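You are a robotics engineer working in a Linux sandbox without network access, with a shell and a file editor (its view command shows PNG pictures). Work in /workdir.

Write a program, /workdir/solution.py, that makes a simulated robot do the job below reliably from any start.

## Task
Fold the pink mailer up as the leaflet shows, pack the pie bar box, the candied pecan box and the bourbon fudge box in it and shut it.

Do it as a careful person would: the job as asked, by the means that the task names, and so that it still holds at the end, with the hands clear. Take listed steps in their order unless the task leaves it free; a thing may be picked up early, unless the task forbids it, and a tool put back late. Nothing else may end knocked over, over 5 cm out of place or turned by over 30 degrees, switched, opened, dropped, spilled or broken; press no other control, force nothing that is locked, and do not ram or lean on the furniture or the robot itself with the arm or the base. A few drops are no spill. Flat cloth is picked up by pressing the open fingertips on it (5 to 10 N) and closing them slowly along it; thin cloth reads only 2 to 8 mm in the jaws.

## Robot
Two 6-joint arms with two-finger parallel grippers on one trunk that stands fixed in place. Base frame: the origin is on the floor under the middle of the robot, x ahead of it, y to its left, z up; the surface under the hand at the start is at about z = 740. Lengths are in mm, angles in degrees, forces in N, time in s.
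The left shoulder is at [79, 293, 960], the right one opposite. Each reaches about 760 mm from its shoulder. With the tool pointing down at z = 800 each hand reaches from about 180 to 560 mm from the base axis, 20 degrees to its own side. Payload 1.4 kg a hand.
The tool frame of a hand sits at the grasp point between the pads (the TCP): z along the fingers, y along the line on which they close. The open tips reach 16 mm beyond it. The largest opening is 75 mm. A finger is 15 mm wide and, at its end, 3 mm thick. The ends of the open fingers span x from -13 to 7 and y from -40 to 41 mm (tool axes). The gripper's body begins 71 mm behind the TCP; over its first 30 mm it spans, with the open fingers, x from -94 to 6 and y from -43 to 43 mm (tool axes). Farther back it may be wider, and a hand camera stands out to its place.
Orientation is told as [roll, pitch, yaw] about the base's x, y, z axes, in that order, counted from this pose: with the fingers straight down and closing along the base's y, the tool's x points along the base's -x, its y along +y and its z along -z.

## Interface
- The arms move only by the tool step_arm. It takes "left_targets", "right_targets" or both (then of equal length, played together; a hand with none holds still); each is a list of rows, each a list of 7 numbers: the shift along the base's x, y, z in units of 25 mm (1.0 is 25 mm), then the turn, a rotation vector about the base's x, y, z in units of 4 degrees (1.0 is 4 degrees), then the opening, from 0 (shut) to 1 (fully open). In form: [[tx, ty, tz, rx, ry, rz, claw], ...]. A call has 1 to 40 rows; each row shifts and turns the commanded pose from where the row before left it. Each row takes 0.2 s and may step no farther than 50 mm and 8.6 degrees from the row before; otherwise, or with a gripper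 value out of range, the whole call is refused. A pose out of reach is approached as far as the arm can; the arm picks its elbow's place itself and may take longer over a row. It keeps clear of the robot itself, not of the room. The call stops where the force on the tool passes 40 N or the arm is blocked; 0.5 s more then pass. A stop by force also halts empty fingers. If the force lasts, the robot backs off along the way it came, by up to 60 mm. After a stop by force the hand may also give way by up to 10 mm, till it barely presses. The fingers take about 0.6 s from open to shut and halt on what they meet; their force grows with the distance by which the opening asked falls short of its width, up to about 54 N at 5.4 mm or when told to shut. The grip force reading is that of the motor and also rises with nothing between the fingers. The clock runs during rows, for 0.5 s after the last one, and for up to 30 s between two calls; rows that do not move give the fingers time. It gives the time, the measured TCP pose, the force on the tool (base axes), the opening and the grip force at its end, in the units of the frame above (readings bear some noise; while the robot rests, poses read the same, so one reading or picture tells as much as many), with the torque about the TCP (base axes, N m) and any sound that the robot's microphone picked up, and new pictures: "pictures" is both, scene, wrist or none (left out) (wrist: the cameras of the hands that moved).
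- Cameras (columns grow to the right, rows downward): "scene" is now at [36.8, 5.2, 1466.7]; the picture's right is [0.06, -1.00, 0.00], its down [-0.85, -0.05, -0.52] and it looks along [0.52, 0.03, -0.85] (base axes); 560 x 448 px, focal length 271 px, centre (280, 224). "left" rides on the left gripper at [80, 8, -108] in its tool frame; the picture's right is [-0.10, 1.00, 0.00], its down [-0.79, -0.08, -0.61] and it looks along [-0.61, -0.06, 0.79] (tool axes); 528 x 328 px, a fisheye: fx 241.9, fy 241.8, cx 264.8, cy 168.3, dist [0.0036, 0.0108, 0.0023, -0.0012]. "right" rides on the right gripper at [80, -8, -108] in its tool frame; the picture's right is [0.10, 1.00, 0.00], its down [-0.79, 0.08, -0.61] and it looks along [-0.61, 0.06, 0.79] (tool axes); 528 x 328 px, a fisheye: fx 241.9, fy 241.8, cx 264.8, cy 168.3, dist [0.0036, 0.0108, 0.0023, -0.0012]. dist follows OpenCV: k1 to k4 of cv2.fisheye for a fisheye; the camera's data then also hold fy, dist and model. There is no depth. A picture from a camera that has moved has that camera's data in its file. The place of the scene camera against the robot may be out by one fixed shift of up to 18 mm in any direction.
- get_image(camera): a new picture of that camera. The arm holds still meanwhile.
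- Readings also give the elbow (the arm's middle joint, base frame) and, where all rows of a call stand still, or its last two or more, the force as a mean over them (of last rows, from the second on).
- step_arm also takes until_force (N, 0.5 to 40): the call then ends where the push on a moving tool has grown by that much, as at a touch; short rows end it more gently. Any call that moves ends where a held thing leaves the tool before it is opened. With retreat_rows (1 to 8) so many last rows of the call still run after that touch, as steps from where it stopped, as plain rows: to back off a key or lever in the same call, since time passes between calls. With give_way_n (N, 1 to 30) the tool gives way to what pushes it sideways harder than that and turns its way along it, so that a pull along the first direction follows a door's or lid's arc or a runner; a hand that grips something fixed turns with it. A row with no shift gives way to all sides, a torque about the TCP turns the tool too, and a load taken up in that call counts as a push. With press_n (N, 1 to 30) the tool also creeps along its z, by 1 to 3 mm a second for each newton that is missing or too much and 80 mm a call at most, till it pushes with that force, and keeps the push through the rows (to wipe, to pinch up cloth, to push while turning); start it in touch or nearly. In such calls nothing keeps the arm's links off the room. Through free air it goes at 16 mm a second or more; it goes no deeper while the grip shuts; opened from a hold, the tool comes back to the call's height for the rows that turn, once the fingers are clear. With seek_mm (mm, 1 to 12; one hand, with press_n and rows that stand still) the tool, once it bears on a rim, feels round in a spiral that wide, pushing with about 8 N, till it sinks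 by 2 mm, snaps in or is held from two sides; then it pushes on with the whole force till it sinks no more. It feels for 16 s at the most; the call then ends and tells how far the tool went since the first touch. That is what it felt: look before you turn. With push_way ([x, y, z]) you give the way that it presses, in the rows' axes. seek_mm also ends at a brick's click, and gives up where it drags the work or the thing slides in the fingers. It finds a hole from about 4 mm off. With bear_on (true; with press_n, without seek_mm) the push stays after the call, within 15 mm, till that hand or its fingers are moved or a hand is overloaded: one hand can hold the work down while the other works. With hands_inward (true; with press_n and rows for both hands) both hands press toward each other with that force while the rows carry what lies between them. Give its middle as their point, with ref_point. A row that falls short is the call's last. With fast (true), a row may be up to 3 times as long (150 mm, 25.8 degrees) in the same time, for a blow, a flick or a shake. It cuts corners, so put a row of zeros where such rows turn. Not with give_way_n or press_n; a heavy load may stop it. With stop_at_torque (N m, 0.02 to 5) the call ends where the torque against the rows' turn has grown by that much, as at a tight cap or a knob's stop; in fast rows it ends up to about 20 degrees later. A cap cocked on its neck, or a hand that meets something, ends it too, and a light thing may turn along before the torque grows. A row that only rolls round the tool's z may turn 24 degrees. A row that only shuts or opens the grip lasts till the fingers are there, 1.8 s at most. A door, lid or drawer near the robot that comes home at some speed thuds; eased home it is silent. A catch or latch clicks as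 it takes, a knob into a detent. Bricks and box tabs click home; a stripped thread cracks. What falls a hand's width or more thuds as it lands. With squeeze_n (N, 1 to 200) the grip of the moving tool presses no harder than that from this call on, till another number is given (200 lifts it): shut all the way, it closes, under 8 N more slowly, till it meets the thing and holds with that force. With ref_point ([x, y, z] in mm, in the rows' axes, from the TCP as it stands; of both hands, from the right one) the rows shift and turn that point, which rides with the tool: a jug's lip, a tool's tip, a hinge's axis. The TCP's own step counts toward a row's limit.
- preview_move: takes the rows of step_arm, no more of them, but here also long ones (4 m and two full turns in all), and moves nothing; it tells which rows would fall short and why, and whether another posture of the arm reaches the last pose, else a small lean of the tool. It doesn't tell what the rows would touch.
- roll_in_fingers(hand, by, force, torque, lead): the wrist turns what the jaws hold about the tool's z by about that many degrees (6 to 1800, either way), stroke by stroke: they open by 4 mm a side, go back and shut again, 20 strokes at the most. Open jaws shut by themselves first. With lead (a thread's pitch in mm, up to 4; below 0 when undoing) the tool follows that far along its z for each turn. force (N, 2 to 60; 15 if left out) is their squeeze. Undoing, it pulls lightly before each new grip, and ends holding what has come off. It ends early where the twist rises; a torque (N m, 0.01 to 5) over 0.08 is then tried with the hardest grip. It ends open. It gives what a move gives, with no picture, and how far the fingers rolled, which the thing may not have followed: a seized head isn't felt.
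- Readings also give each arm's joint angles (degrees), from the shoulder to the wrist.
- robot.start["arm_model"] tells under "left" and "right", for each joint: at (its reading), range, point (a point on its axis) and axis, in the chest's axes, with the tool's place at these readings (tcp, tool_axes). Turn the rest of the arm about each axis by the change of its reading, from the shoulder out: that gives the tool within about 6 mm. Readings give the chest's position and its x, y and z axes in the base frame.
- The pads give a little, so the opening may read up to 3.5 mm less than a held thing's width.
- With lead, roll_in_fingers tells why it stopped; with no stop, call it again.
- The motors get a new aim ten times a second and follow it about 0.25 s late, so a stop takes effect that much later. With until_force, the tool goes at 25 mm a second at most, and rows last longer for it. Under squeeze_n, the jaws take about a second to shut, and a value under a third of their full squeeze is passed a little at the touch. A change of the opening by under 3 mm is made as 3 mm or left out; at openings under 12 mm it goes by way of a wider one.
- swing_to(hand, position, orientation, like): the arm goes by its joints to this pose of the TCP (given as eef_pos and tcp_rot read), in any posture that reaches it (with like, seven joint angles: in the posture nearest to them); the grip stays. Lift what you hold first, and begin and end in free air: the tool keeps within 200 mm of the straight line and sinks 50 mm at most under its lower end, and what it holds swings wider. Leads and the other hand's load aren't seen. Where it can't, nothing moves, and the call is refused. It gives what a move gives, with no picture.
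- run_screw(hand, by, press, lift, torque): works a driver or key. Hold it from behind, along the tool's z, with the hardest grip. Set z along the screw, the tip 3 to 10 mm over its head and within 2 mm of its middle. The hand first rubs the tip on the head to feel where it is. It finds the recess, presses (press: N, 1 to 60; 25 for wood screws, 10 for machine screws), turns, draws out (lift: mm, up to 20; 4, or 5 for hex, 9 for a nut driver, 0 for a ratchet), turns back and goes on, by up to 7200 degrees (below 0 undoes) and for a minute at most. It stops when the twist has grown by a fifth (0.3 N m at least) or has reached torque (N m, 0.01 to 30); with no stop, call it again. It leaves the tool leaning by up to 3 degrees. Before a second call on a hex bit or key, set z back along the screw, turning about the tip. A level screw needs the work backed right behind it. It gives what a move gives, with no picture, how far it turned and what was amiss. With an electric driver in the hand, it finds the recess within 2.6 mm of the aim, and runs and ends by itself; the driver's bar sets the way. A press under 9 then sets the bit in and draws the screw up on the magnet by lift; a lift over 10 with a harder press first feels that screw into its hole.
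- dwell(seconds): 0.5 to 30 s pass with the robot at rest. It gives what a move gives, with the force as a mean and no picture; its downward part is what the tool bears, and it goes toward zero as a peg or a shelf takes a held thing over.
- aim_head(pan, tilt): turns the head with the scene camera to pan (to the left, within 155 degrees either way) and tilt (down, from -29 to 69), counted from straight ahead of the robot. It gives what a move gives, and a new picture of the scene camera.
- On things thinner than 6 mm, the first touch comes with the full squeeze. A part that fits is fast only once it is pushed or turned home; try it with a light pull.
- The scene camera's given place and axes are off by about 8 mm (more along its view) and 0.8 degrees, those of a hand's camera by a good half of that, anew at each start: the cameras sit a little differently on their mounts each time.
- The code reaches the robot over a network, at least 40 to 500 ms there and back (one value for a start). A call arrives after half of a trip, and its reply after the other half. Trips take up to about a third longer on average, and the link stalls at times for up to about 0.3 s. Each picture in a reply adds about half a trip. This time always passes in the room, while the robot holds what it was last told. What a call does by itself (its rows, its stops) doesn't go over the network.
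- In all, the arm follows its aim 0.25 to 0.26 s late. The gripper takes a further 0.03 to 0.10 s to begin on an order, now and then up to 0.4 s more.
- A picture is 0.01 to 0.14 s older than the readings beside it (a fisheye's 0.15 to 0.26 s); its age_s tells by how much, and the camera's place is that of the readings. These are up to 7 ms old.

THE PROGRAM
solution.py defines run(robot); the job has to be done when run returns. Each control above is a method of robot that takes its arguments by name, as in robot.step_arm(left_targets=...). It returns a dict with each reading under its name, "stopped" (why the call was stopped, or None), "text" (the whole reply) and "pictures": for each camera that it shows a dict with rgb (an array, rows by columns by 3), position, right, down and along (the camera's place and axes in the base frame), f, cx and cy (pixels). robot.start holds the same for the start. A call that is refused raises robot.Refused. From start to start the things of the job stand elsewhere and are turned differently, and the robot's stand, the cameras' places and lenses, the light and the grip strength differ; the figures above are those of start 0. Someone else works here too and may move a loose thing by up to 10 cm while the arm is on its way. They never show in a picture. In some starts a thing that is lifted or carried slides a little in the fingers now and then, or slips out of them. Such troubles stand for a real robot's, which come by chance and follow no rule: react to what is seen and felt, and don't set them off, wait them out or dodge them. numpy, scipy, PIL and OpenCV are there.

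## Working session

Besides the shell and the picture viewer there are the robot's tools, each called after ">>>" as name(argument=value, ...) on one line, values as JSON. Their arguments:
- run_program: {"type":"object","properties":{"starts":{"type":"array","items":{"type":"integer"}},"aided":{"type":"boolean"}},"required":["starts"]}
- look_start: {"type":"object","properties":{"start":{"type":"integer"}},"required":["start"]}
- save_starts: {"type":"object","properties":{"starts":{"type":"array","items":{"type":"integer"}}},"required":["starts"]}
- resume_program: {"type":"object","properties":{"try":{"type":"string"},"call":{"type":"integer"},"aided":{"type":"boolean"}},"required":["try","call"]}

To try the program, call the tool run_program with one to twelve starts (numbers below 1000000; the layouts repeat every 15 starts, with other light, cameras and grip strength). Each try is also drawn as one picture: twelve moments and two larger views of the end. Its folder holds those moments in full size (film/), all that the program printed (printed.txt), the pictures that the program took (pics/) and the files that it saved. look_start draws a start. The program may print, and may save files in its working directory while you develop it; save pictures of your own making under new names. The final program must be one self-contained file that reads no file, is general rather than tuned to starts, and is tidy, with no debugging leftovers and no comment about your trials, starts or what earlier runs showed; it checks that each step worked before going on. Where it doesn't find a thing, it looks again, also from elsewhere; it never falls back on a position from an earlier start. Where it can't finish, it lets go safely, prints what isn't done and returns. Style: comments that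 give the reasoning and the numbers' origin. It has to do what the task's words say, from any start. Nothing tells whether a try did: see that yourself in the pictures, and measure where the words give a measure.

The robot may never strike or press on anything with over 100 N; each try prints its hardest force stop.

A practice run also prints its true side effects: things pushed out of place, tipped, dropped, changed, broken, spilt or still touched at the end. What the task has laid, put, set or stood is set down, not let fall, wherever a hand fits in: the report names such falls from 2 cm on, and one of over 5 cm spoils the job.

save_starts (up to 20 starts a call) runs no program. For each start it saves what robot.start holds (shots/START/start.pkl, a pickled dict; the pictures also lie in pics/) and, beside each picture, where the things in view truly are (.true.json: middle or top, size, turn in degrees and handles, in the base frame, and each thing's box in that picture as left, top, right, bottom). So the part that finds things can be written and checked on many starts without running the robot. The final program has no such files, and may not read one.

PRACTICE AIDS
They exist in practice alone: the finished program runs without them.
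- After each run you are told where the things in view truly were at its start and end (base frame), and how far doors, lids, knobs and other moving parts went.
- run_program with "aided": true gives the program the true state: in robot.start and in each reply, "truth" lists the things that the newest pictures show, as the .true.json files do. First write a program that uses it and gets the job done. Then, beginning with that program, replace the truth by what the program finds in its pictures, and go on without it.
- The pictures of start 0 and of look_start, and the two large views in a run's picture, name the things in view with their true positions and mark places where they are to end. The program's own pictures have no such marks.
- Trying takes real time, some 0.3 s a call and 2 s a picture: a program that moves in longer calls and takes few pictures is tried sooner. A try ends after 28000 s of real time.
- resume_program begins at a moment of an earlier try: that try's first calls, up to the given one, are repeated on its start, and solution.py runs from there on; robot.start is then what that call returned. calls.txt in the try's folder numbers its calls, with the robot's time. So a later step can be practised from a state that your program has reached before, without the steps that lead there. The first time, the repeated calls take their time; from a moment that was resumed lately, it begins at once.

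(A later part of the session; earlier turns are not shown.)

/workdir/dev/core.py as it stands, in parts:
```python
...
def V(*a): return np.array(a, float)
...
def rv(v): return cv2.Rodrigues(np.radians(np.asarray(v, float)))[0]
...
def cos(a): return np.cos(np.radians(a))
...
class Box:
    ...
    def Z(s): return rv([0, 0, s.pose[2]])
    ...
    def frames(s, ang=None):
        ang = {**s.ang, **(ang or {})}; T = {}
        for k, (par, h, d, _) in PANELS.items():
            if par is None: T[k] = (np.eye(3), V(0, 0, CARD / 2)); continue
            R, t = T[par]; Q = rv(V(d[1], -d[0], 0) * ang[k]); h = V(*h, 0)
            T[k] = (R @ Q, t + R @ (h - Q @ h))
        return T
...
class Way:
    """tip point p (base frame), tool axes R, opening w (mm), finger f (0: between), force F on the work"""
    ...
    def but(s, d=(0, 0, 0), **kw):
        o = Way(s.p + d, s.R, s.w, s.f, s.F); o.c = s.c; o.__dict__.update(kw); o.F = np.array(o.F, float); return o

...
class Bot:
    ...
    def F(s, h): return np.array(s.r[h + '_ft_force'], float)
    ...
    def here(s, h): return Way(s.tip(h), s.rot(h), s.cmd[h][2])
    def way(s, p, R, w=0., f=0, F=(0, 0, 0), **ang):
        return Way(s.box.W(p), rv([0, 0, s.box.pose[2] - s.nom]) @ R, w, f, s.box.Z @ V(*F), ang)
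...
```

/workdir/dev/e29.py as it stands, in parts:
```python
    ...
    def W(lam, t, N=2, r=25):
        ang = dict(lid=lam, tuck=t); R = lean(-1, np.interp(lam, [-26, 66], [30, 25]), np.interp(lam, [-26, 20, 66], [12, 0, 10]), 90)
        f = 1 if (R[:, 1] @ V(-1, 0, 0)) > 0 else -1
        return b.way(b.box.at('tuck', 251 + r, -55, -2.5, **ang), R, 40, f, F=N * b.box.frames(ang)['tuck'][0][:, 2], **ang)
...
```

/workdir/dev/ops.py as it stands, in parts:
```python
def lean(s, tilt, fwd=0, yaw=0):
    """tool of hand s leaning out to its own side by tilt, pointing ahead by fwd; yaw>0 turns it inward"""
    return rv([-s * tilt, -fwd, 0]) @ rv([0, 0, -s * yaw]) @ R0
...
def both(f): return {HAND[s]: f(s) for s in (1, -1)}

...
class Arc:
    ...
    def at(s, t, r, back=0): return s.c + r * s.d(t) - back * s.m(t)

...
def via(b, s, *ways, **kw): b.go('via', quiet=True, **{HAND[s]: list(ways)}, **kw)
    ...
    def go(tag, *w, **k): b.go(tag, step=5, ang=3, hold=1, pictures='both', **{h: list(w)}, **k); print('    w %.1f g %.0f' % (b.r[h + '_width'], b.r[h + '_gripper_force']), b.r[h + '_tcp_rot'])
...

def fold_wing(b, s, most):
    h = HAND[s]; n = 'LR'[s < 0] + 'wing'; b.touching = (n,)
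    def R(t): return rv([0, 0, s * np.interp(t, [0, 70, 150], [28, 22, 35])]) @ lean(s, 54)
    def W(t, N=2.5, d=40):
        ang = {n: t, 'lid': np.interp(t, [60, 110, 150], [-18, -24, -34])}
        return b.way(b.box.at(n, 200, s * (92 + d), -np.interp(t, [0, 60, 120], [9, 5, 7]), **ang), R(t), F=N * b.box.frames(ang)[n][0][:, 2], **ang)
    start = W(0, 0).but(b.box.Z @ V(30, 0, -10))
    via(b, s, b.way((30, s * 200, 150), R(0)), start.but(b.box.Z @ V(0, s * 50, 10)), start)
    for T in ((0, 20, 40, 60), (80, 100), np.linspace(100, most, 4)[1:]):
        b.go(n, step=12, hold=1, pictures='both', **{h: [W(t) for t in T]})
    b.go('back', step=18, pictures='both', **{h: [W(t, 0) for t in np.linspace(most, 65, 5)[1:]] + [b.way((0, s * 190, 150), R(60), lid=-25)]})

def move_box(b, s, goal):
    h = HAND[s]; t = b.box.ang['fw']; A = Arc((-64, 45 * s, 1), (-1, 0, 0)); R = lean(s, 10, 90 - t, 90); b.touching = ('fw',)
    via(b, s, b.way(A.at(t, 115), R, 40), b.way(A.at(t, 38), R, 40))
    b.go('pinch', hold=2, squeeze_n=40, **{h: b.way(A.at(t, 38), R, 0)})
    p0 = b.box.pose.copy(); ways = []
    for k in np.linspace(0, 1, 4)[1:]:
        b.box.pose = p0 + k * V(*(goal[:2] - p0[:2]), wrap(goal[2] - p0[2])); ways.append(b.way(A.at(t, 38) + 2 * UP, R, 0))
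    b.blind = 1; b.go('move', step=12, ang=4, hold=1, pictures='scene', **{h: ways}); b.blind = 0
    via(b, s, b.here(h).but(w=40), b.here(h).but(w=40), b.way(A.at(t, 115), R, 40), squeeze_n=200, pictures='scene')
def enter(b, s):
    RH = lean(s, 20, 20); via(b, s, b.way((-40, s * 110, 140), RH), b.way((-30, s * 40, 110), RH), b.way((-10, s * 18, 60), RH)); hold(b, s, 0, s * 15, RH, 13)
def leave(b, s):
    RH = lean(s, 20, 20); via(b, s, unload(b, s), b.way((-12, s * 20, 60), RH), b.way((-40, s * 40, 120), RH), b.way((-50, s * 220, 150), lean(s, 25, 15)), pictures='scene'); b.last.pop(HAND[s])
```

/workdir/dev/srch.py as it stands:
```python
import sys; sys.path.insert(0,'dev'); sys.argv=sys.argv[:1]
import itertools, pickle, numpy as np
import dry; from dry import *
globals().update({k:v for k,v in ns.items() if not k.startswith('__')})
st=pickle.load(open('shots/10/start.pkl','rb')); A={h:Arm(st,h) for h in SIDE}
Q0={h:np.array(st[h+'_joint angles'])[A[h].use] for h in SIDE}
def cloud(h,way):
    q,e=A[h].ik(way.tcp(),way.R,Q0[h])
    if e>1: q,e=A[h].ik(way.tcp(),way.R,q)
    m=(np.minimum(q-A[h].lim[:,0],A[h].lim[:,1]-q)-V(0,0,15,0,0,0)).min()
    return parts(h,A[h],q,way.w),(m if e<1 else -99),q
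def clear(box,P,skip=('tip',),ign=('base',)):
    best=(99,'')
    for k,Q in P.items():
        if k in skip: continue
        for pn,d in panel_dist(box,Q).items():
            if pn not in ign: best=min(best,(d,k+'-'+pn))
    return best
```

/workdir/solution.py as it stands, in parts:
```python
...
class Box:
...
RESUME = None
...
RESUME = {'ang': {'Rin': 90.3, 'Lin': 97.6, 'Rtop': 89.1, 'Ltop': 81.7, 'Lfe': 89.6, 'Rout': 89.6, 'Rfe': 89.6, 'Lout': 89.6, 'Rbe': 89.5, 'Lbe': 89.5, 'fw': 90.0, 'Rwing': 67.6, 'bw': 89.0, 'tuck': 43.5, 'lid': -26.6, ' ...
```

>>> resume_program(try="060_start10", call=186, aided=true)

```text
start 10: the program ran to its end; ended at 491 s after 13 calls; force stops 1, the hardest at 48 N; side effects: pie box lid is still touched; picture: runs/061_start10/film.png
truly, at the start (base frame, mm): pink mailer middle [403.0, 2.0, 741.0], turned -95.0 degrees; pie bar box middle [452.0, 451.0, 750.0], turned -39.0 degrees; pink mailer inside top [407.0, 2.0, 743.0], turned -95.0 degrees; candied pecan box middle [526.0, 282.0, 750.0], turned -170.0 degrees; bourbon fudge box middle [488.0, -385.0, 750.0], turned -78.0 degrees; pink mailer left front ear middle [320.0, 139.0, 741.0], turned to -0.0 degrees (shut 90.0, open 0.0); pink mailer left inner wall middle [421.0, 206.0, 741.0], turned to 0.0 degrees (shut 90.0, open 0.0); pink mailer left wall top middle [418.0, 171.0, 741.0], turned to 0.0 degrees (shut 90.0, open 0.0); pink mailer left outer wall middle [415.0, 137.0, 741.0], turned to 0.0 degrees (shut 90.0, open 0.0); pink mailer right front ear middle [297.0, -117.0, 741.0], turned to -0.0 degrees (shut 90.0, open 0.0); pink mailer front wall middle [308.0, 11.0, 741.0], turned to 0.0 degrees (shut 90.0, open 0.0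); pink mailer left back ear middle [508.0, 122.0, 741.0], turned to 0.0 degrees (shut 90.0, open 0.0); pink mailer right outer wall middle [390.0, -132.0, 741.0], turned to 0.0 degrees (shut 90.0, open 0.0); pink mailer right wall top middle [387.0, -167.0, 741.0], turned to 0.0 degrees (shut 90.0, open 0.0); pink mailer right inner wall middle [384.0, -201.0, 741.0], turned to 0.0 degrees (shut 90.0, open 0.0); pink mailer back wall middle [498.0, -7.0, 741.0], turned to -0.0 degrees (shut 90.0, open 0.0)
truly, at the end (base frame, mm): pink mailer middle [410.0, 25.0, 741.0], turned -120.0 degrees; pie bar box middle [452.0, 451.0, 750.0], turned -39.0 degrees; pink mailer inside top [413.0, 23.0, 743.0], turned -120.0 degrees; candied pecan box middle [510.0, 316.0, 750.0], turned 177.0 degrees; bourbon fudge box middle [488.0, -385.0, 750.0], turned -78.0 degrees; pink mailer front wall middle [355.0, 57.0, 773.0], turned to 90.8 degrees (shut 90.0, open 0.0); pink mailer left wall top middle [460.0, 112.0, 804.0], turned to 95.0 degrees (shut 90.0, open 0.0); pink mailer tuck flap middle [395.0, 34.0, 925.0], turned to 48.8 degrees (shut 90.0, open 0.0); pink mailer left inner wall middle [459.0, 109.0, 773.0], turned to 85.4 degrees (shut 90.0, open 0.0); pink mailer left outer wall middle [462.0, 115.0, 773.0], turned to 89.6 degrees (shut 90.0, open 0.0); pink mailer right lid wing middle [372.0, -71.0, 853.0], turned to 65.9 degrees (shut 90.0, open 0.0); pink mailer lid middle [441.0, 7.0, 861.0], turned to 23.8 degrees (shut 90.0, open 0.0); pink mailer left lid wing middle [479.0, 107.0, 854.0], turned to 55.1 degrees (shut 90.0, open 0.0); pink mailer right wall top middle [359.0, -61.0, 804.0], turned to 94.9 degrees (shut 90.0, open 0.0); pink mailer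 back wall middle [464.0, -7.0, 773.0], turned to 91.2 degrees (shut 90.0, open 0.0); pink mailer right inner wall middle [361.0, -59.0, 773.0], turned to 85.5 degrees (shut 90.0, open 0.0)
truly, parts that move: pink mailer left front ear turns from 90 (shut) to 0 (open) degrees: -0 at the start, -0 to 89.6 on the way, 89.6 at the end; pink mailer left inner wall turns from 90 (shut) to 0 (open) degrees: 0 at the start, 0 to 110.6 on the way, 85.4 at the end; pink mailer left wall top turns from 90 (shut) to 0 (open) degrees: 0 at the start, 0 to 95.2 on the way, 95 at the end; pink mailer left outer wall turns from 90 (shut) to 0 (open) degrees: 0 at the start, 0 to 90 on the way, 89.6 at the end; pink mailer right front ear turns from 90 (shut) to 0 (open) degrees: -0 at the start, -0 to -0 on the way, -0 at the end; pink mailer front wall turns from 90 (shut) to 0 (open) degrees: 0 at the start, 0 to 91.2 on the way, 90.8 at the end; pink mailer left back ear turns from 90 (shut) to 0 (open) degrees: 0 at the start, 0 to 0 on the way, 0 at the end; pink mailer right outer wall turns from 90 (shut) to 0 (open) degrees: 0 at the start, 0 to 89.6 on the way, 89.6 at the end
188 pinch l[-64,42,40]F[1,-2,1] M393,14,10 Lfe=90 Lin=98 Lout=90 Ltop=82 Lwing=58 Rin=90 Rout=90 Rtop=89 Rwing=68 bw=89 fw=91
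189 move l[-56,45,43]F[-2,1,0] M409,26,-30,t1 Lfe=90 Lin=98 Lout=90 Ltop=82 Lwing=58 Rin=90 Rout=90 Rtop=89 Rwing=68 bw=89 fw=90
192 touch l[-55,41,63]F[-2,1,5] M410,25,-30 Lfe=90 Lin=98 Lout=90 Ltop=82 Lwing=58 Rin=90 Rout=90 Rtop=89 Rwing=67 bw=89 fw=91
193 hold l[-56,40,61]F[-1,5,11] M410,25,-30 Lin=98 Lout=90 Ltop=82 Lwing=58 Rin=90 Rout=90 Rtop=89 Rwing=67 bw=89 fw=91 lid=-25
195 shut r[90,-59,199]F[4,1,2] M410,25,-30 Lin=98 Lout=90 Ltop=82 Lwing=58 Rin=90 Rtop=89 Rwing=67 bw=91 fw=91 lid=-6 tuck=49
196 shut r[36,-58,188]F[2,1,8] M410,25,-30 Lin=92 Lout=90 Ltop=87 Lwing=58 Rin=90 Rtop=89 Rwing=67 bw=91 fw=91 lid=20 tuck=49
197 shut r[25,-57,183]F[-1,-7,20] M410,25,-30 Lin=85 Lout=90 Ltop=95 Lwing=57 Rin=85 Rtop=95 Rwing=67 bw=91 fw=91 lid=24 tuck=49
198 shut r[21,-59,177]F[-2,-12,36] M410,25,-30 Lin=85 Lout=90 Ltop=95 Lwing=56 Rin=85 Rtop=96 Rwing=66 bw=91 fw=91 lid=24 tuck=49
199 shut r[26,-58,187]F[-5,-6,16] M410,25,-30 Lin=85 Lout=90 Ltop=95 Lwing=55 Rin=86 Rtop=95 Rwing=66 bw=91 fw=91 lid=24 tuck=49 stopped in row 2 (right hand): the force on the tool passed its limit at 48 N (the readings are from after the stop); the commande
HALT shut
```

```bash
cd /workdir; ./m.py 061 193s 194r 195r 196r 196l 196s 197r 197l 197s c=3
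```

```text
(no output)
```

View /workdir/tmp/a.png

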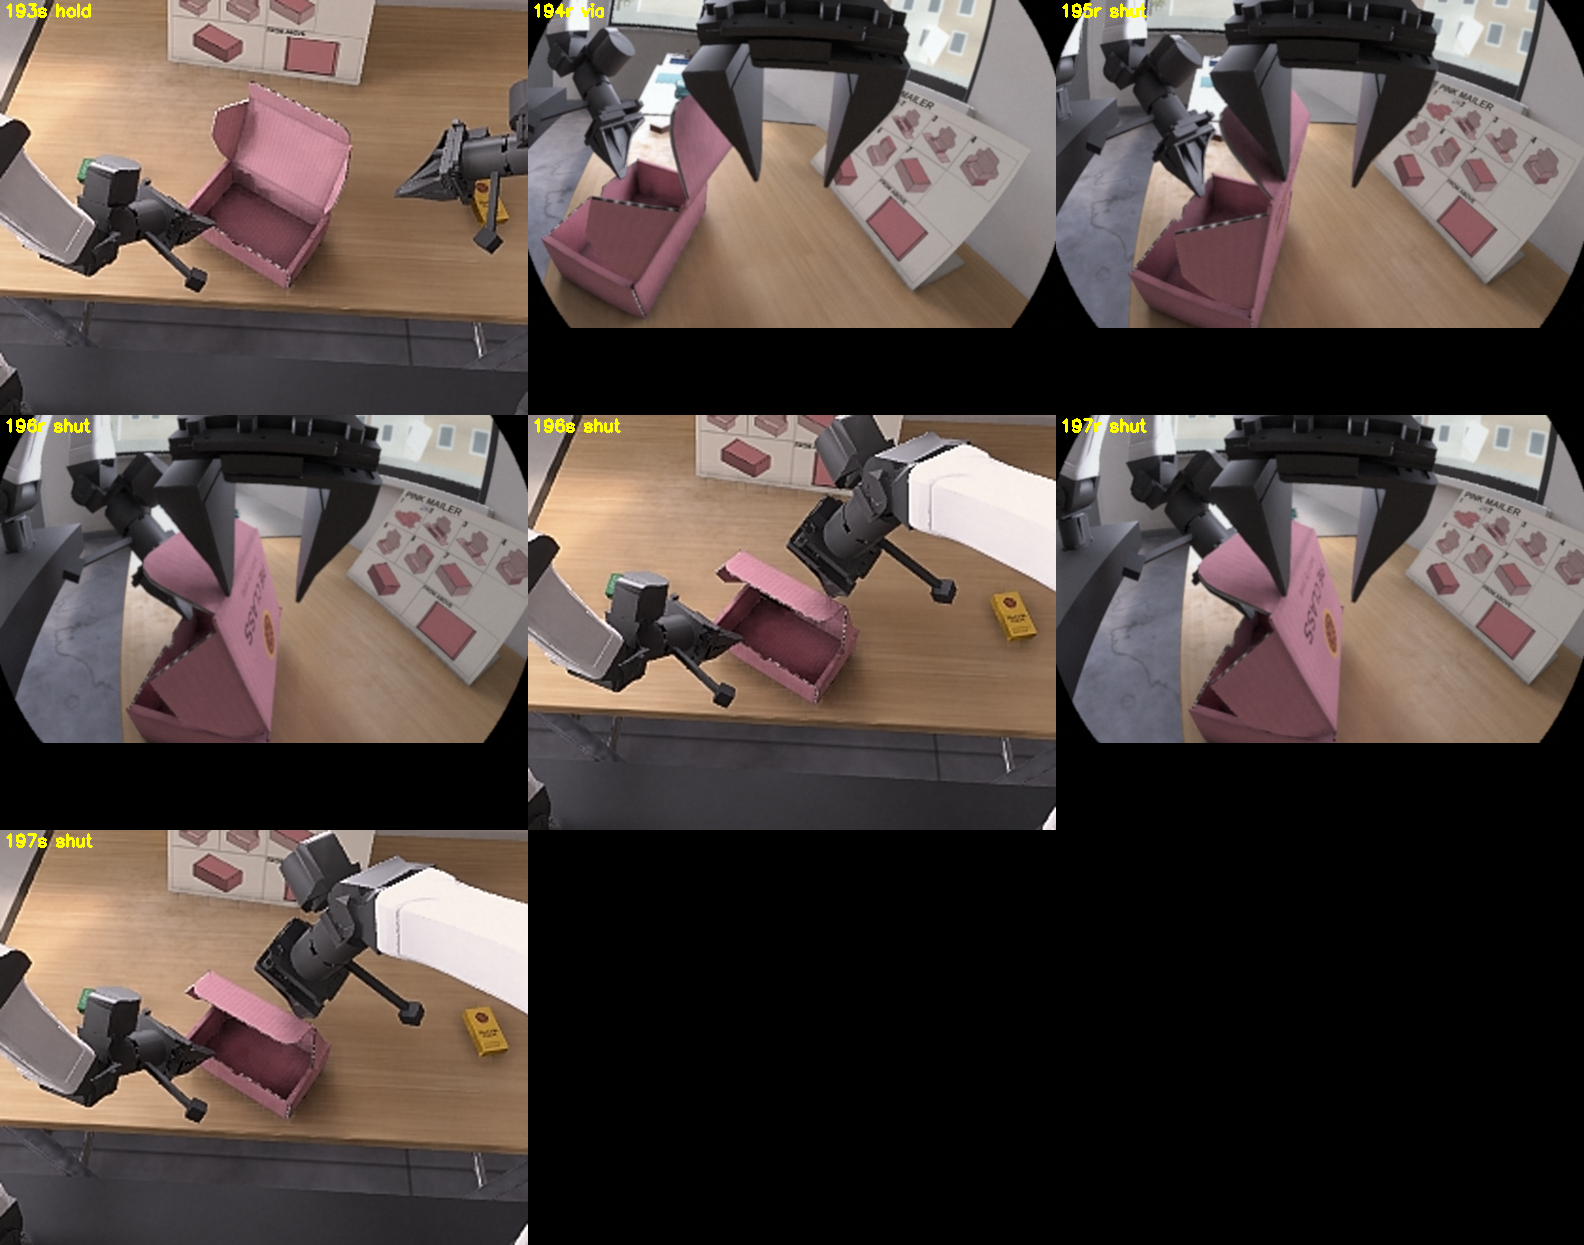

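```bash
cd /workdir
cat > dev/e30.py <<'E'
def corner(b, s, lam, y, a, w, F=0):
    psi = -lam if lam < 0 else -.4 * lam
    R = rv([0, -psi, 0]) @ lean(s, 50, 0, 90); f = 1 if R[0, 1] < 0 else -1
    th = np.degrees(np.arctan2(35, y - 92)); n = 'LR'[s < 0] + 'wing'
    return b.way(b.box.at('lid', 127 + a, s * y, 35, lid=lam), R, w / cos(lam + psi), f, F=(0, -s * F, 0), lid=lam, **{n: max(th, 58)})
def job(b):
    b.touching = ('Lwing', 'Rwing', 'lid'); l0 = b.box.ang['lid']
    b.go('', quiet=True, **both(lambda s: [b.way((20, s * 200, 170), lean(s, 40, 20, 45), 55), corner(b, s, l0, 150, 90, 55)]))
    b.go('in', step=12, hold=1, pictures='both', **both(lambda s: [corner(b, s, l0, 80, 90, 55, 2.5), corner(b, s, l0, 80, 90, 40, 2.5)]))
    for T in (((-10, 86), (5, 82)), ((15, 78), (25, 76)), ((40, 82), (55, 90))):
        b.go('shut', step=10, hold=1, pictures='both', **both(lambda s: [corner(b, s, lam, 80, a, 38, 2.5) for lam, a in T]))
    b.go('out', step=10, hold=1, pictures='both', **both(lambda s: [corner(b, s, 55, 105, 92, 40), corner(b, s, 55, 150, 92, 45)]))
E
./mk e30 10 60 186
```

```text
  ! 188 in l tip-tuck 0@5; r tip-tuck 0@5; l finger-tuck 0@5; r finger-tuck 0@5 /8
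  ! 192 out l tip-Ltop 2@1; l tip-Lin 3@0; r tip-Rtop 2@1 /9
time 16
```

```bash
cd /workdir; tail -c 1500 solution.py | cut -c1-900; python3 - <<'E'
import sys,pickle,numpy as np
sys.argv=['x']; exec(open('dev/dry.py').read().split("if __name__")[0]); globals().update(ns)
bx=Box(0,0,0); bx.ang.update(RESUME['ang']); print(bx.at('lid',217,80,35),bx.at('tuck',308,80,0),bx.at('tuck',251,80,0)); print(rv([0,-25,0]) @ lean(1,50,0,90))
E
```

```text
bda s: [corner(b, s, lam, 80, a, 38, 2.5) for lam, a in T]))
    b.go('out', step=10, hold=1, pictures='both', **both(lambda s: [corner(b, s, 55, 105, 92, 40), corner(b, s, 55, 150, 92, 45)]))
RESUME = {'ang': {'Rin': 90.3, 'Lin': 97.6, 'Rtop': 89.1, 'Ltop': 81.7, 'Lfe': 89.6, 'Rout': 89.6, 'Rfe': 89.6, 'Lout': 89.6, 'Rbe': 89.5, 'Lbe': 89.5, 'fw': 90.0, 'Rwing': 67.6, 'bw': 89.0, 'tuck': 43.5, 'lid': -26.6, 'Lwing': 58.5}, 'pose': [391.0, 9.0, 5.0], 'cmd': {'left': [[318.39628225273907, 230.25392169174322, 904.2235593018196], [[-0.9579144564773685, -0.02335534005702977, 0.28610211841663846], [-0.13991412442246312, 0.9082640619670707, -0.3943100702824782], [-0.2506470264311213, -0.4177450440518689, -0.8733070172117816]], 0.0], 'right': [[404.54212225550407, -192.9043065608038, 899.4045640366795], [[-0.9518240398613222, 0.18024125641365998, 0.2480808066507706], [0.3066447409333343, 0.5594681334079284, 0.770041823902427], [0.0, 0.8090169943749473, -0.5877852522924731]], 0.0]}, 'n': 186, 'T': {'pie bar box': {'name': 'pie bar box', 'centre': [452.0, 451.0, 750.0], 'size': [46.0, 
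[ 75.8  80.  160.3] [106.9  80.  229. ] [122.5  80.  174.2]
[[ 0.3  0.9  0.3]
 [ 0.6  0.  -0.8]
 [-0.7  0.4 -0.6]]
```

```bash
cd /workdir; cat > dev/e30.py <<'E'
def corner(b, s, lam, y, a, w, F=0):
    psi = max(5, .8 * lam)
    R = rv([0, -psi, 0]) @ lean(s, 50, 0, 90); f = 1 if R[0, 1] < 0 else -1
    th = np.degrees(np.arctan2(35, y - 92)); n = 'LR'[s < 0] + 'wing'
    return b.way(b.box.at('lid', 127 + a, s * y, 35, lid=lam), R, w, f, F=(0, -s * F, 0), lid=lam, **{n: max(th, 58)})
def job(b):
    b.touching = ('Lwing', 'Rwing', 'lid'); l0 = b.box.ang['lid']
    b.go('', quiet=True, **both(lambda s: [b.way((20, s * 200, 170), lean(s, 40, 20, 45), 55), corner(b, s, l0, 150, 90, 70)]))
    b.go('in', step=12, hold=1, pictures='both', **both(lambda s: [corner(b, s, l0, 80, 90, 70, 2.5)]))
    for T in (((-10, 86, 50), (5, 82, 38)), ((15, 78, 38), (25, 76, 38)), ((40, 82, 38), (55, 90, 38))):
        b.go('shut', step=10, hold=1, pictures='both', **both(lambda s: [corner(b, s, lam, 80, a, w, 2.5) for lam, a, w in T]))
    b.go('out', step=10, hold=1, pictures='both', **both(lambda s: [corner(b, s, 55, 105, 92, 40), corner(b, s, 55, 150, 92, 45)]))
E
./mk e30 10 60 186
```

```text
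  ! 189 shut l finger-tuck 2@7; r finger-tuck 2@7 /9
  ! 190 shut l finger-tuck 0@3; r finger-tuck 0@3 /5
  ! 191 shut l lim2=140 2@4; l lim2=160 -2@5 /7
  ! 192 out l lim2=160 -7@7; r lim2=140 4@4 /9
time 16
```

```bash
cd /workdir; sed -i 's/psi = max(5, .8 \* lam)/psi = max(5, .55 * lam)/; s/lean(s, 50, 0, 90)/lean(s, 57, 0, 90)/; s/(55, 90, 38)/(55, 90, 41)/; s/105, 92, 40/105, 92, 41/' dev/e30.py; ./mk e30 10 60 186
```

```text
  ! 189 shut l finger-tuck 2@7; r finger-tuck 2@7 /9
  ! 191 shut l finger-tuck 0@5; r finger-tuck 0@5 /7
  ! 192 out l lim2=140 4@5 /9
time 16
```

>>> resume_program(try="060_start10", call=186, aided=true)

```text
start 10: the program ran to its end; ended at 469 s after 4 calls; force stops 1, the hardest at 44 N; side effects: pie box on the floor; picture: runs/062_start10/film.png
truly, at the start (base frame, mm): pink mailer middle [403.0, 2.0, 741.0], turned -95.0 degrees; pie bar box middle [452.0, 451.0, 750.0], turned -39.0 degrees; pink mailer inside top [407.0, 2.0, 743.0], turned -95.0 degrees; candied pecan box middle [526.0, 282.0, 750.0], turned -170.0 degrees; bourbon fudge box middle [488.0, -385.0, 750.0], turned -78.0 degrees; pink mailer left front ear middle [320.0, 139.0, 741.0], turned to -0.0 degrees (shut 90.0, open 0.0); pink mailer left inner wall middle [421.0, 206.0, 741.0], turned to 0.0 degrees (shut 90.0, open 0.0); pink mailer left wall top middle [418.0, 171.0, 741.0], turned to 0.0 degrees (shut 90.0, open 0.0); pink mailer left outer wall middle [415.0, 137.0, 741.0], turned to 0.0 degrees (shut 90.0, open 0.0); pink mailer right front ear middle [297.0, -117.0, 741.0], turned to -0.0 degrees (shut 90.0, open 0.0); pink mailer front wall middle [308.0, 11.0, 741.0], turned to 0.0 degrees (shut 90.0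, open 0.0); pink mailer left back ear middle [508.0, 122.0, 741.0], turned to 0.0 degrees (shut 90.0, open 0.0); pink mailer right outer wall middle [390.0, -132.0, 741.0], turned to 0.0 degrees (shut 90.0, open 0.0); pink mailer right wall top middle [387.0, -167.0, 741.0], turned to 0.0 degrees (shut 90.0, open 0.0); pink mailer right inner wall middle [384.0, -201.0, 741.0], turned to 0.0 degrees (shut 90.0, open 0.0); pink mailer back wall middle [498.0, -7.0, 741.0], turned to -0.0 degrees (shut 90.0, open 0.0)
truly, at the end (base frame, mm): pink mailer middle [237.0, -31.0, 704.0], turned -90.0 degrees; pie bar box middle [452.0, 451.0, 750.0], turned -39.0 degrees; candied pecan box middle [510.0, 316.0, 750.0], turned 177.0 degrees; bourbon fudge box middle [488.0, -385.0, 750.0], turned -78.0 degrees; pink mailer left lid wing middle [194.0, 75.0, 844.0], turned to 55.8 degrees (shut 90.0, open 0.0); pink mailer right lid wing middle [194.0, -131.0, 845.0], turned to 66.2 degrees (shut 90.0, open 0.0); pink mailer lid middle [213.0, -30.0, 851.0], turned to -23.5 degrees (shut 90.0, open 0.0); pink mailer back wall middle [260.0, -30.0, 771.0], turned to 90.9 degrees (shut 90.0, open 0.0); pink mailer tuck flap middle [164.0, -29.0, 920.0], turned to 44.4 degrees (shut 90.0, open 0.0); pink mailer right inner wall middle [215.0, -127.0, 728.0], turned to 90.9 degrees (shut 90.0, open 0.0); pink mailer right outer wall middle [215.0, -134.0, 728.0], turned to 89.6 degrees (shut 90.0, open 0.0); pink mailer right wall top middle [193.0, -131.0, 750.0], turned to 88.4 degrees (shut 90.0, open 0.0); pink mailer left wall top middle [191.0, 70.0, 748.0], turned to 81.7 degrees (shut 90.0, open 0.0); pink mailer left outer wall middle [214.0, 73.0, 726.0], turned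 to 89.6 degrees (shut 90.0, open 0.0); pink mailer left inner wall middle [213.0, 66.0, 727.0], turned to 97.5 degrees (shut 90.0, open 0.0); pink mailer right front ear middle [192.0, -131.0, 702.0], turned to 89.6 degrees (shut 90.0, open 0.0)
truly, parts that move: pink mailer left front ear turns from 90 (shut) to 0 (open) degrees: -0 at the start, -0 to -0 on the way, -0 at the end; pink mailer left inner wall turns from 90 (shut) to 0 (open) degrees: 0 at the start, 0 to 97.6 on the way, 97.5 at the end; pink mailer left wall top turns from 90 (shut) to 0 (open) degrees: 0 at the start, 0 to 81.7 on the way, 81.7 at the end; pink mailer left outer wall turns from 90 (shut) to 0 (open) degrees: 0 at the start, 0 to 89.7 on the way, 89.6 at the end; pink mailer right front ear turns from 90 (shut) to 0 (open) degrees: -0 at the start, -0 to 89.6 on the way, 89.6 at the end; pink mailer front wall turns from 90 (shut) to 0 (open) degrees: 0 at the start, 0 to 90 on the way, 90 at the end; pink mailer left back ear turns from 90 (shut) to 0 (open) degrees: 0 at the start, 0 to 0 on the way, 0 at the end; pink mailer right outer wall turns from 90 (shut) to 0 (open) degrees: 0 at the start, 0 to 89.6 on the way, 89.6 at the end
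188 in l[157,86,161]F[2,10,3] r[148,-92,156]F[7,-9,2] M353,-1,8 Lin=98 Lout=90 Ltop=82 Lwing=60 Rin=90 Rout=90 Rtop=89 Rwing=74 bw=91 lid=-28 tuck=44
189 shut l[172,83,143]F[4,12,4] r[160,-92,138]F[7,-11,3] M242,-31,13,t4 Lin=98 Lout=90 Ltop=82 Lwing=58 Rin=91 Rout=90 Rtop=88 Rwing=80 bw=91 lid=-39 tuck=44
190 shut l[120,76,179]F[0,1,-0] r[97,-102,142]F[-2,-0,-0] M244,-34,5,t32 Lin=98 Lout=90 Ltop=82 Lwing=59 Rin=91 Rout=90 Rtop=88 Rwing=68 bw=91 lid=-20 tuck=44 stopped in row 14 (left hand): the force on the tool passed its limit at 44 N (the readings are from after the stop); the commande
HALT shut
```

```bash
cd /workdir
cat > tmp/l.py <<'E'
exec(open('dev/srch.py').read())
for x in (360,385,410):
  for yaw in (0,-15):
    bx=Box(x,0,yaw); o=''
    for k in bx.ang: bx.ang[k]=90
    for lam in (-20,):
      for tilt in (50,60,70,80):
        for p in ((72,135,-25),(72,60,0)):
          R=bx.Z@rv([0,-lam,0])@lean(1,tilt,0,90); w=Way(bx.W(bx.at('lid',127+p[0],p[1],p[2],lid=lam)),R,30)
          P,m,q=cloud('left',w); o+=f' {tilt}:{m:.0f}'
    print(x,yaw,o,q)
E
python3 tmp/l.py
```

```text
360 0  50:8 50:24 60:12 60:26 70:14 70:17 80:8 80:9 [  9.3  38.8 104.1   5.3  11.1 -37.5]
360 -15  50:-99 50:-99 60:-99 60:-99 70:-99 70:-99 80:-99 80:-99 [  12.7   71.9   39.1   88.    11.  -101.2]
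385 0  50:-99 50:17 60:5 60:26 70:8 70:17 80:6 80:9 [  8.8  43.4  95.2  12.   10.8 -39.9]
385 -15  50:-99 50:-99 60:-99 60:-99 70:-99 70:-99 80:-99 80:-99 [ 12.2  80.4  19.3  88.   11.2 -95.3]
410 0  50:-99 50:7 60:-99 60:22 70:-99 70:17 80:-99 80:9 [  8.3  48.3  85.5  19.   10.6 -42.1]
410 -15  50:-99 50:-99 60:-99 60:-99 70:-99 70:-99 80:-99 80:-99 [ 11.6  89.    2.   88.   11.2 -97.2]
```

```bash
cd /workdir; python3 - <<'E'
s=open('dev/ops.py').read()
a=s.index('def fold_wing'); b=s.index('def move_box')
s=s[:a]+'''def fold_wing(b, s, wait=8):
    h = HAND[s]; n = 'LR'[s < 0] + 'wing'; b.touching = (n, 'lid'); lam = -15
    def W(y, d, w, t=0, F=(0, 0), yaw=0):
        R = rv([0, 0, s * yaw]) @ rv([0, 12, 0]) @ lean(s, 60, 0, 90)
        return b.way(b.box.at('lid', 197, s * y, d, lid=lam), R, w, 1 if R[0, 1] < 0 else -1, F=(-F[0], -s * F[1], 0), **{n: t, 'lid': lam if d > -20 else -25})
    via(b, s, b.way((20, s * 200, 150), lean(s, 45, 15, 45)), W(185, -25, 0, yaw=20), W(165, -38, 0, yaw=20), W(132, -38, 0, yaw=20))
    b.go(n, step=12, hold=1, pictures='both', **{h: [W(132, -8, 0, 0, (2, 0), 15), W(130, 7, 10, 20, (3, 1), 10), W(122, 22, 30, 40, (2, 1.5), 5), W(112, 31, 50, 60, (1, 2))]})
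    b.go(n, step=12, hold=1, pictures='both', **{h: [W(100, 33, 64, 78, (0, 2)), W(82, 33, 64, 105, (0, 2))]})
    b.go(n, step=12, hold=3, pictures='both', **{h: [W(80, 35, 38, 108, (0, 2)), W(70, 27, 30, 130, (0, 2)), W(62, 15, 18, 155, (0, 1)), W(58, 2, 0, 175)]})
    print('    w %.1f g %.0f' % (b.r[h + '_width'], b.r[h + '_gripper_force']))
    b.go('set', hold=wait * 5, pictures='wrist', **{h: W(58, 2, 0, 175)})
    b.go('back', step=14, pictures='both', **{h: [W(62, 20, 30, 150), W(80, 33, 60, 110), W(105, 33, 64, 95), W(160, 33, 64, 95), b.way((0, s * 200, 150), lean(s, 45, 15, 45), lid=-25)]})

'''+s[b:]
open('dev/ops.py','w').write(s)
E
cat > dev/e31.py <<'E'
def job(b):
    b.last['right'] = b.way((-8, -14, CARD), lean(-1, 20, 20), F=(0, 0, -13))
    fold_wing(b, 1, 4); leave(b, -1); move_box(b, -1, V(380, 0, -8)); via(b, -1, b.way((-50, -220, 150), lean(-1, 25, 15)))
    enter(b, 1); fold_wing(b, -1, 0); leave(b, 1)
E
./mk e31 10 60 170
```

```text
  ! 171 via r body-Rtop 8@0; r body-Rin 8@0 /15
  ! 172 Lwing r wrist-tuck 7@2 /7
  ! 174 Lwing l finger-tuck 0@4; l body-tuck 4@4 /8
    w 0.0 g 39
  ! 183 via l body-Lwing 0@12 /13
  ! 185 hold touch l body-lid 6@2 /4
  ! 188 Rwing l body-lid 2@2; l wrist-tuck 2@2 /7
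  ! 190 Rwing r finger-tuck 0@4; r body-tuck 4@4 /8
    w 0.0 g 42
time 64
```

```bash
cd /workdir; sed -i "s/lean(s, 60, 0, 90)/lean(s, 66, 0, 90)/; s/b.box.at('lid', 197, s \* y/b.box.at('lid', 189, s * y/; s/W(58, 2, 0, 175)/W(65, 2, 0, 175)/g; s/W(62, 15, 18, 155/W(66, 15, 18, 155/; s/W(62, 20, 30, 150)/W(66, 20, 30, 150)/; s/RH = lean(s, 20, 20); via/RH = lean(s, 10, 20); via/; s/b.way((-10, s \* 18, 60), RH)); hold(b, s, 0, s \* 15/b.way((-12, s * 10, 60), RH)); hold(b, s, 0, s * 10/; s/b.way((-12, s \* 20, 60), RH), b.way((-40, s \* 40, 120)/b.way((-12, s * 10, 60), RH), b.way((-40, s * 20, 120)/; s/b.way((-30, s \* 40, 110), RH)/b.way((-35, s * 15, 110), RH)/" dev/ops.py; ./mk e31 10 60 170
```

```text
  ! 171 via r body-Rtop 8@0; r body-Rin 8@0 /16
  ! 172 Lwing r wrist-tuck 7@2 /7
  ! 174 Lwing l finger-tuck 0@3 /8
    w 0.0 g 39
  ! 188 Rwing l body-lid 7@2; l wrist-tuck 0@2 /7
  ! 190 Rwing r finger-tuck 0@3 /8
    w 0.0 g 42
time 65
```

>>> resume_program(try="060_start10", call=170, aided=true)

```text
start 10: the program ran to its end; ended at 478 s after 23 calls; force stops 0; side effects: none; picture: runs/063_start10/film.png
truly, at the start (base frame, mm): pink mailer middle [403.0, 2.0, 741.0], turned -95.0 degrees; pie bar box middle [452.0, 451.0, 750.0], turned -39.0 degrees; pink mailer inside top [407.0, 2.0, 743.0], turned -95.0 degrees; candied pecan box middle [526.0, 282.0, 750.0], turned -170.0 degrees; bourbon fudge box middle [488.0, -385.0, 750.0], turned -78.0 degrees; pink mailer left front ear middle [320.0, 139.0, 741.0], turned to -0.0 degrees (shut 90.0, open 0.0); pink mailer left inner wall middle [421.0, 206.0, 741.0], turned to 0.0 degrees (shut 90.0, open 0.0); pink mailer left wall top middle [418.0, 171.0,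 741.0], turned to 0.0 degrees (shut 90.0, open 0.0); pink mailer left outer wall middle [415.0, 137.0, 741.0], turned to 0.0 degrees (shut 90.0, open 0.0); pink mailer right front ear middle [297.0, -117.0, 741.0], turned to -0.0 degrees (shut 90.0, open 0.0); pink mailer front wall middle [308.0, 11.0, 741.0], turned to 0.0 degrees (shut 90.0, open 0.0); pink mailer left back ear middle [508.0, 122.0, 741.0], turned to 0.0 degrees (shut 90.0, open 0.0); pink mailer right outer wall middle [390.0, -132.0, 741.0], turned to 0.0 degrees (shut 90.0, open 0.0); pink mailer right wall top middle [387.0, -167.0, 741.0], turned to 0.0 degrees (shut 90.0, open 0.0); pink mailer right inner wall middle [384.0, -201.0, 741.0], turned to 0.0 degrees (shut 90.0, open 0.0); pink mailer back wall middle [498.0, -7.0, 741.0], turned to -0.0 degrees (shut 90.0, open 0.0)
truly, at the end (base frame, mm): pink mailer middle [390.0, 5.0, 741.0], turned -91.0 degrees; pie bar box middle [452.0, 451.0, 750.0], turned -39.0 degrees; pink mailer inside top [394.0, 5.0, 743.0], turned -91.0 degrees; candied pecan box middle [510.0, 316.0, 750.0], turned 177.0 degrees; bourbon fudge box middle [488.0, -385.0, 750.0], turned -78.0 degrees; pink mailer right wall top middle [388.0, -95.0, 805.0], turned to 88.0 degrees (shut 90.0, open 0.0); pink mailer right lid wing middle [461.0, -85.0, 872.0], turned to 95.3 degrees (shut 90.0, open 0.0); pink mailer right outer wall middle [388.0, -98.0, 773.0], turned to 89.6 degrees (shut 90.0, open 0.0); pink mailer right inner wall middle [388.0, -91.0, 774.0], turned to 91.3 degrees (shut 90.0, open 0.0); pink mailer left wall top middle [391.0, 106.0, 805.0], turned to 81.8 degrees (shut 90.0, open 0.0); pink mailer left outer wall middle [391.0, 109.0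, 773.0], turned to 89.6 degrees (shut 90.0, open 0.0); pink mailer left lid wing middle [464.0, 92.0, 872.0], turned to 101.1 degrees (shut 90.0, open 0.0); pink mailer left inner wall middle [391.0, 102.0, 774.0], turned to 97.5 degrees (shut 90.0, open 0.0); pink mailer lid middle [482.0, 4.0, 860.0], turned to -26.6 degrees (shut 90.0, open 0.0); pink mailer tuck flap middle [502.0, 4.0, 942.0], turned to 44.0 degrees (shut 90.0, open 0.0); pink mailer front wall middle [326.0, 6.0, 773.0], turned to 90.2 degrees (shut 90.0, open 0.0)
truly, parts that move: pink mailer left front ear turns from 90 (shut) to 0 (open) degrees: -0 at the start, -0 to 89.6 on the way, 89.6 at the end; pink mailer left inner wall turns from 90 (shut) to 0 (open) degrees: 0 at the start, 0 to 110.6 on the way, 97.5 at the end; pink mailer left wall top turns from 90 (shut) to 0 (open) degrees: 0 at the start, 0 to 81.8 on the way, 81.8 at the end; pink mailer left outer wall turns from 90 (shut) to 0 (open) degrees: 0 at the start, 0 to 90 on the way, 89.6 at the end; pink mailer right front ear turns from 90 (shut) to 0 (open) degrees: -0 at the start, -0 to 89.6 on the way, 89.6 at the end; pink mailer front wall turns from 90 (shut) to 0 (open) degrees: 0 at the start, 0 to 90.2 on the way, 90.2 at the end; pink mailer left back ear turns from 90 (shut) to 0 (open) degrees: 0 at the start, 0 to 0 on the way, 0 at the end; pink mailer right outer wall turns from 90 (shut) to 0 (open) degrees: 0 at the start, 0 to 89.6 on the way, 89.6 at the end
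172 Lwing l[78,112,125]F[-3,1,0] M391,9,6 Lin=98 Lout=90 Ltop=82 Lwing=55 Rin=90 Rout=90 Rtop=89 bw=91 fw=90 lid=-14 tuck=43
173 Lwing l[75,81,124]F[2,2,-1] M391,9,6 Lin=98 Lout=90 Ltop=82 Lwing=103 Rin=90 Rout=90 Rtop=89 bw=91 fw=90 lid=-24 tuck=43
174 Lwing l[78,70,123]F[1,9,3] M391,9,5 Lin=98 Ltop=82 Lwing=172 Rfe=90 Rin=91 Rout=90 Rtop=89 bw=91 fw=90 lid=-17 tuck=44
    w 4.9 g 54
175 set l[78,70,123]F[-3,9,2] M391,9,5 Lin=98 Lout=90 Ltop=82 Lwing=172 Rin=91 Rout=90 Rtop=89 bw=91 fw=90 lid=-16 tuck=44
176 back l[-2,198,152]F[3,1,0] M391,9,5 Lin=98 Lout=90 Ltop=82 Lwing=101 Rin=91 Rout=90 Rtop=89 bw=91 fw=90 lid=-21 tuck=44
179 pinch r[-66,-44,36]F[0,-0,1] M389,9,6 Lin=98 Lout=90 Ltop=82 Lwing=101 Rin=91 Rout=90 Rtop=89 bw=91 fw=90 lid=-21
180 move r[-68,-45,37]F[-0,-1,-0] M381,0,-6 Lin=98 Lout=90 Ltop=82 Lwing=101 Rin=91 Rout=90 Rtop=89 bw=91 fw=90 lid=-21 tuck=44
186 hold l[-6,10,5]F[1,1,24] M381,0,-6 Lin=98 Lout=90 Ltop=82 Lwing=101 Rin=91 Rout=90 Rtop=89 bw=91 fw=90 lid=-21 tuck=44
188 Rwing r[72,-118,121]F[-2,-2,-0] M381,0,-6 Lin=98 Lout=90 Ltop=82 Lwing=101 Rin=91 Rout=90 Rtop=88 Rwing=52 bw=91 fw=90 lid=-15 tuck=44
189 Rwing r[75,-86,122]F[-2,-2,1] M381,0,-6 Lin=98 Lout=90 Ltop=82 Lwing=101 Rin=91 Rout=90 Rtop=88 Rwing=102 bw=91 fw=90 lid=-24 tuck=43
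190 Rwing r[72,-82,121]F[-4,-11,8] M385,3,-4 Lin=98 Lout=90 Ltop=82 Lwing=101 Rin=91 Rout=90 Rtop=88 Rwing=172 bw=91 fw=90 lid=-14 tuck=44
    w 3.1 g 54
191 set r[72,-81,121]F[-3,-12,5] M388,5,-2 Lin=98 Lout=90 Ltop=82 Lwing=101 Rin=91 Rout=90 Rtop=88 Rwing=172 bw=91 fw=90 lid=-14 tuck=44
192 back r[-7,-203,146]F[2,-1,-1] M390,5,-1 Lin=98 Lout=90 Ltop=82 Lwing=101 Rin=91 Rout=90 Rtop=88 Rwing=95 bw=90 fw=90 lid=-27 tuck=44
```

```bash
cd /workdir; tail -2 runs/063_start10/calls.txt | cut -c1-100; cat > dev/e29.py <<'E'
def job(b):
    move_box(b, 1, V(410, 20, -35))
    RL = rv([0, 0, -10]) @ lean(1, 0, 50, 0) @ rv([0, 0, -90]); b.touching = ('fw', 'tuck', 'lid')
    via(b, 1, b.way((-80, 60, 130), lean(1, 5, 25, 0)), b.way((-60, 45, 95), RL))
    b.go('touch', step=8, hold=1, left=b.way((-56, 42, 60), RL, F=(0, 0, -3)))
    b.go('hold', step=8, hold=1, pictures='both', left=b.way((-56, 42, 60), RL, F=(0, 0, -9)))
    def W(lam, t, N=2, r=27):
        ang = dict(lid=lam, tuck=t); R = lean(-1, np.interp(lam, [-26, 66], [30, 25]), np.interp(lam, [-26, 20, 66], [12, 0, 15]), 90)
        f = 1 if (R[:, 1] @ V(-1, 0, 0)) > 0 else -1
        return b.way(b.box.at('tuck', 251 + r, -50, -2.5, **ang), R, 42, f, F=N * b.box.frames(ang)['tuck'][0][:, 2], **ang)
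    S = W(-26, 44, 0).but(b.box.Z @ V(40, 0, 0))
    via(b, -1, b.way((20, -200, 240), lean(-1, 30, 22, 45), 40), S.but(b.box.Z @ V(0, -120, 20)), S.but(b.box.Z @ V(25, -40, 20)), S, pictures='both')
    for T in (((-26, 44, 1), (-10, 46, 1), (10, 50, 1)), ((25, 52, 1), (38, 56, 1)), ((46, 70),), ((52, 85),), ((58, 98),), ((66, 105),), ((73, 105),)):
        b.go('shut', step=10, hold=1, pictures='both', right=[W(*t) for t in T])
    b.go('out', step=8, pictures='both', left=[b.way((-58, 42, 66), RL), b.way((-100, 50, 95), RL), b.way((-100, 160, 130), RL)])
    b.go('up', step=8, pictures='both', right=[b.here('right').but(w=60), b.here('right').but(60 * UP, w=60)])
    R = lean(-1, 15, 10, 45); P = lambda z, F=0: b.way((-35, -10, z), R, 0, F=(0, 0, -F))
    via(b, -1, P(135))
    b.go('press', step=8, hold=2, pictures='both', right=[P(80, 2), P(66, 10)])
    b.go('off', step=8, hold=5, pictures='both', right=[P(80), P(130), b.way((0, -200, 150), R)])
E
./mk e29 10 63 193
```

```text
192 474.3 s step_arm
193 478.3 s step_arm
  ! 204 shut l body-tuck 7@1 /4
  ! 209 out l lim2=140 4@7 /23
time 62
```

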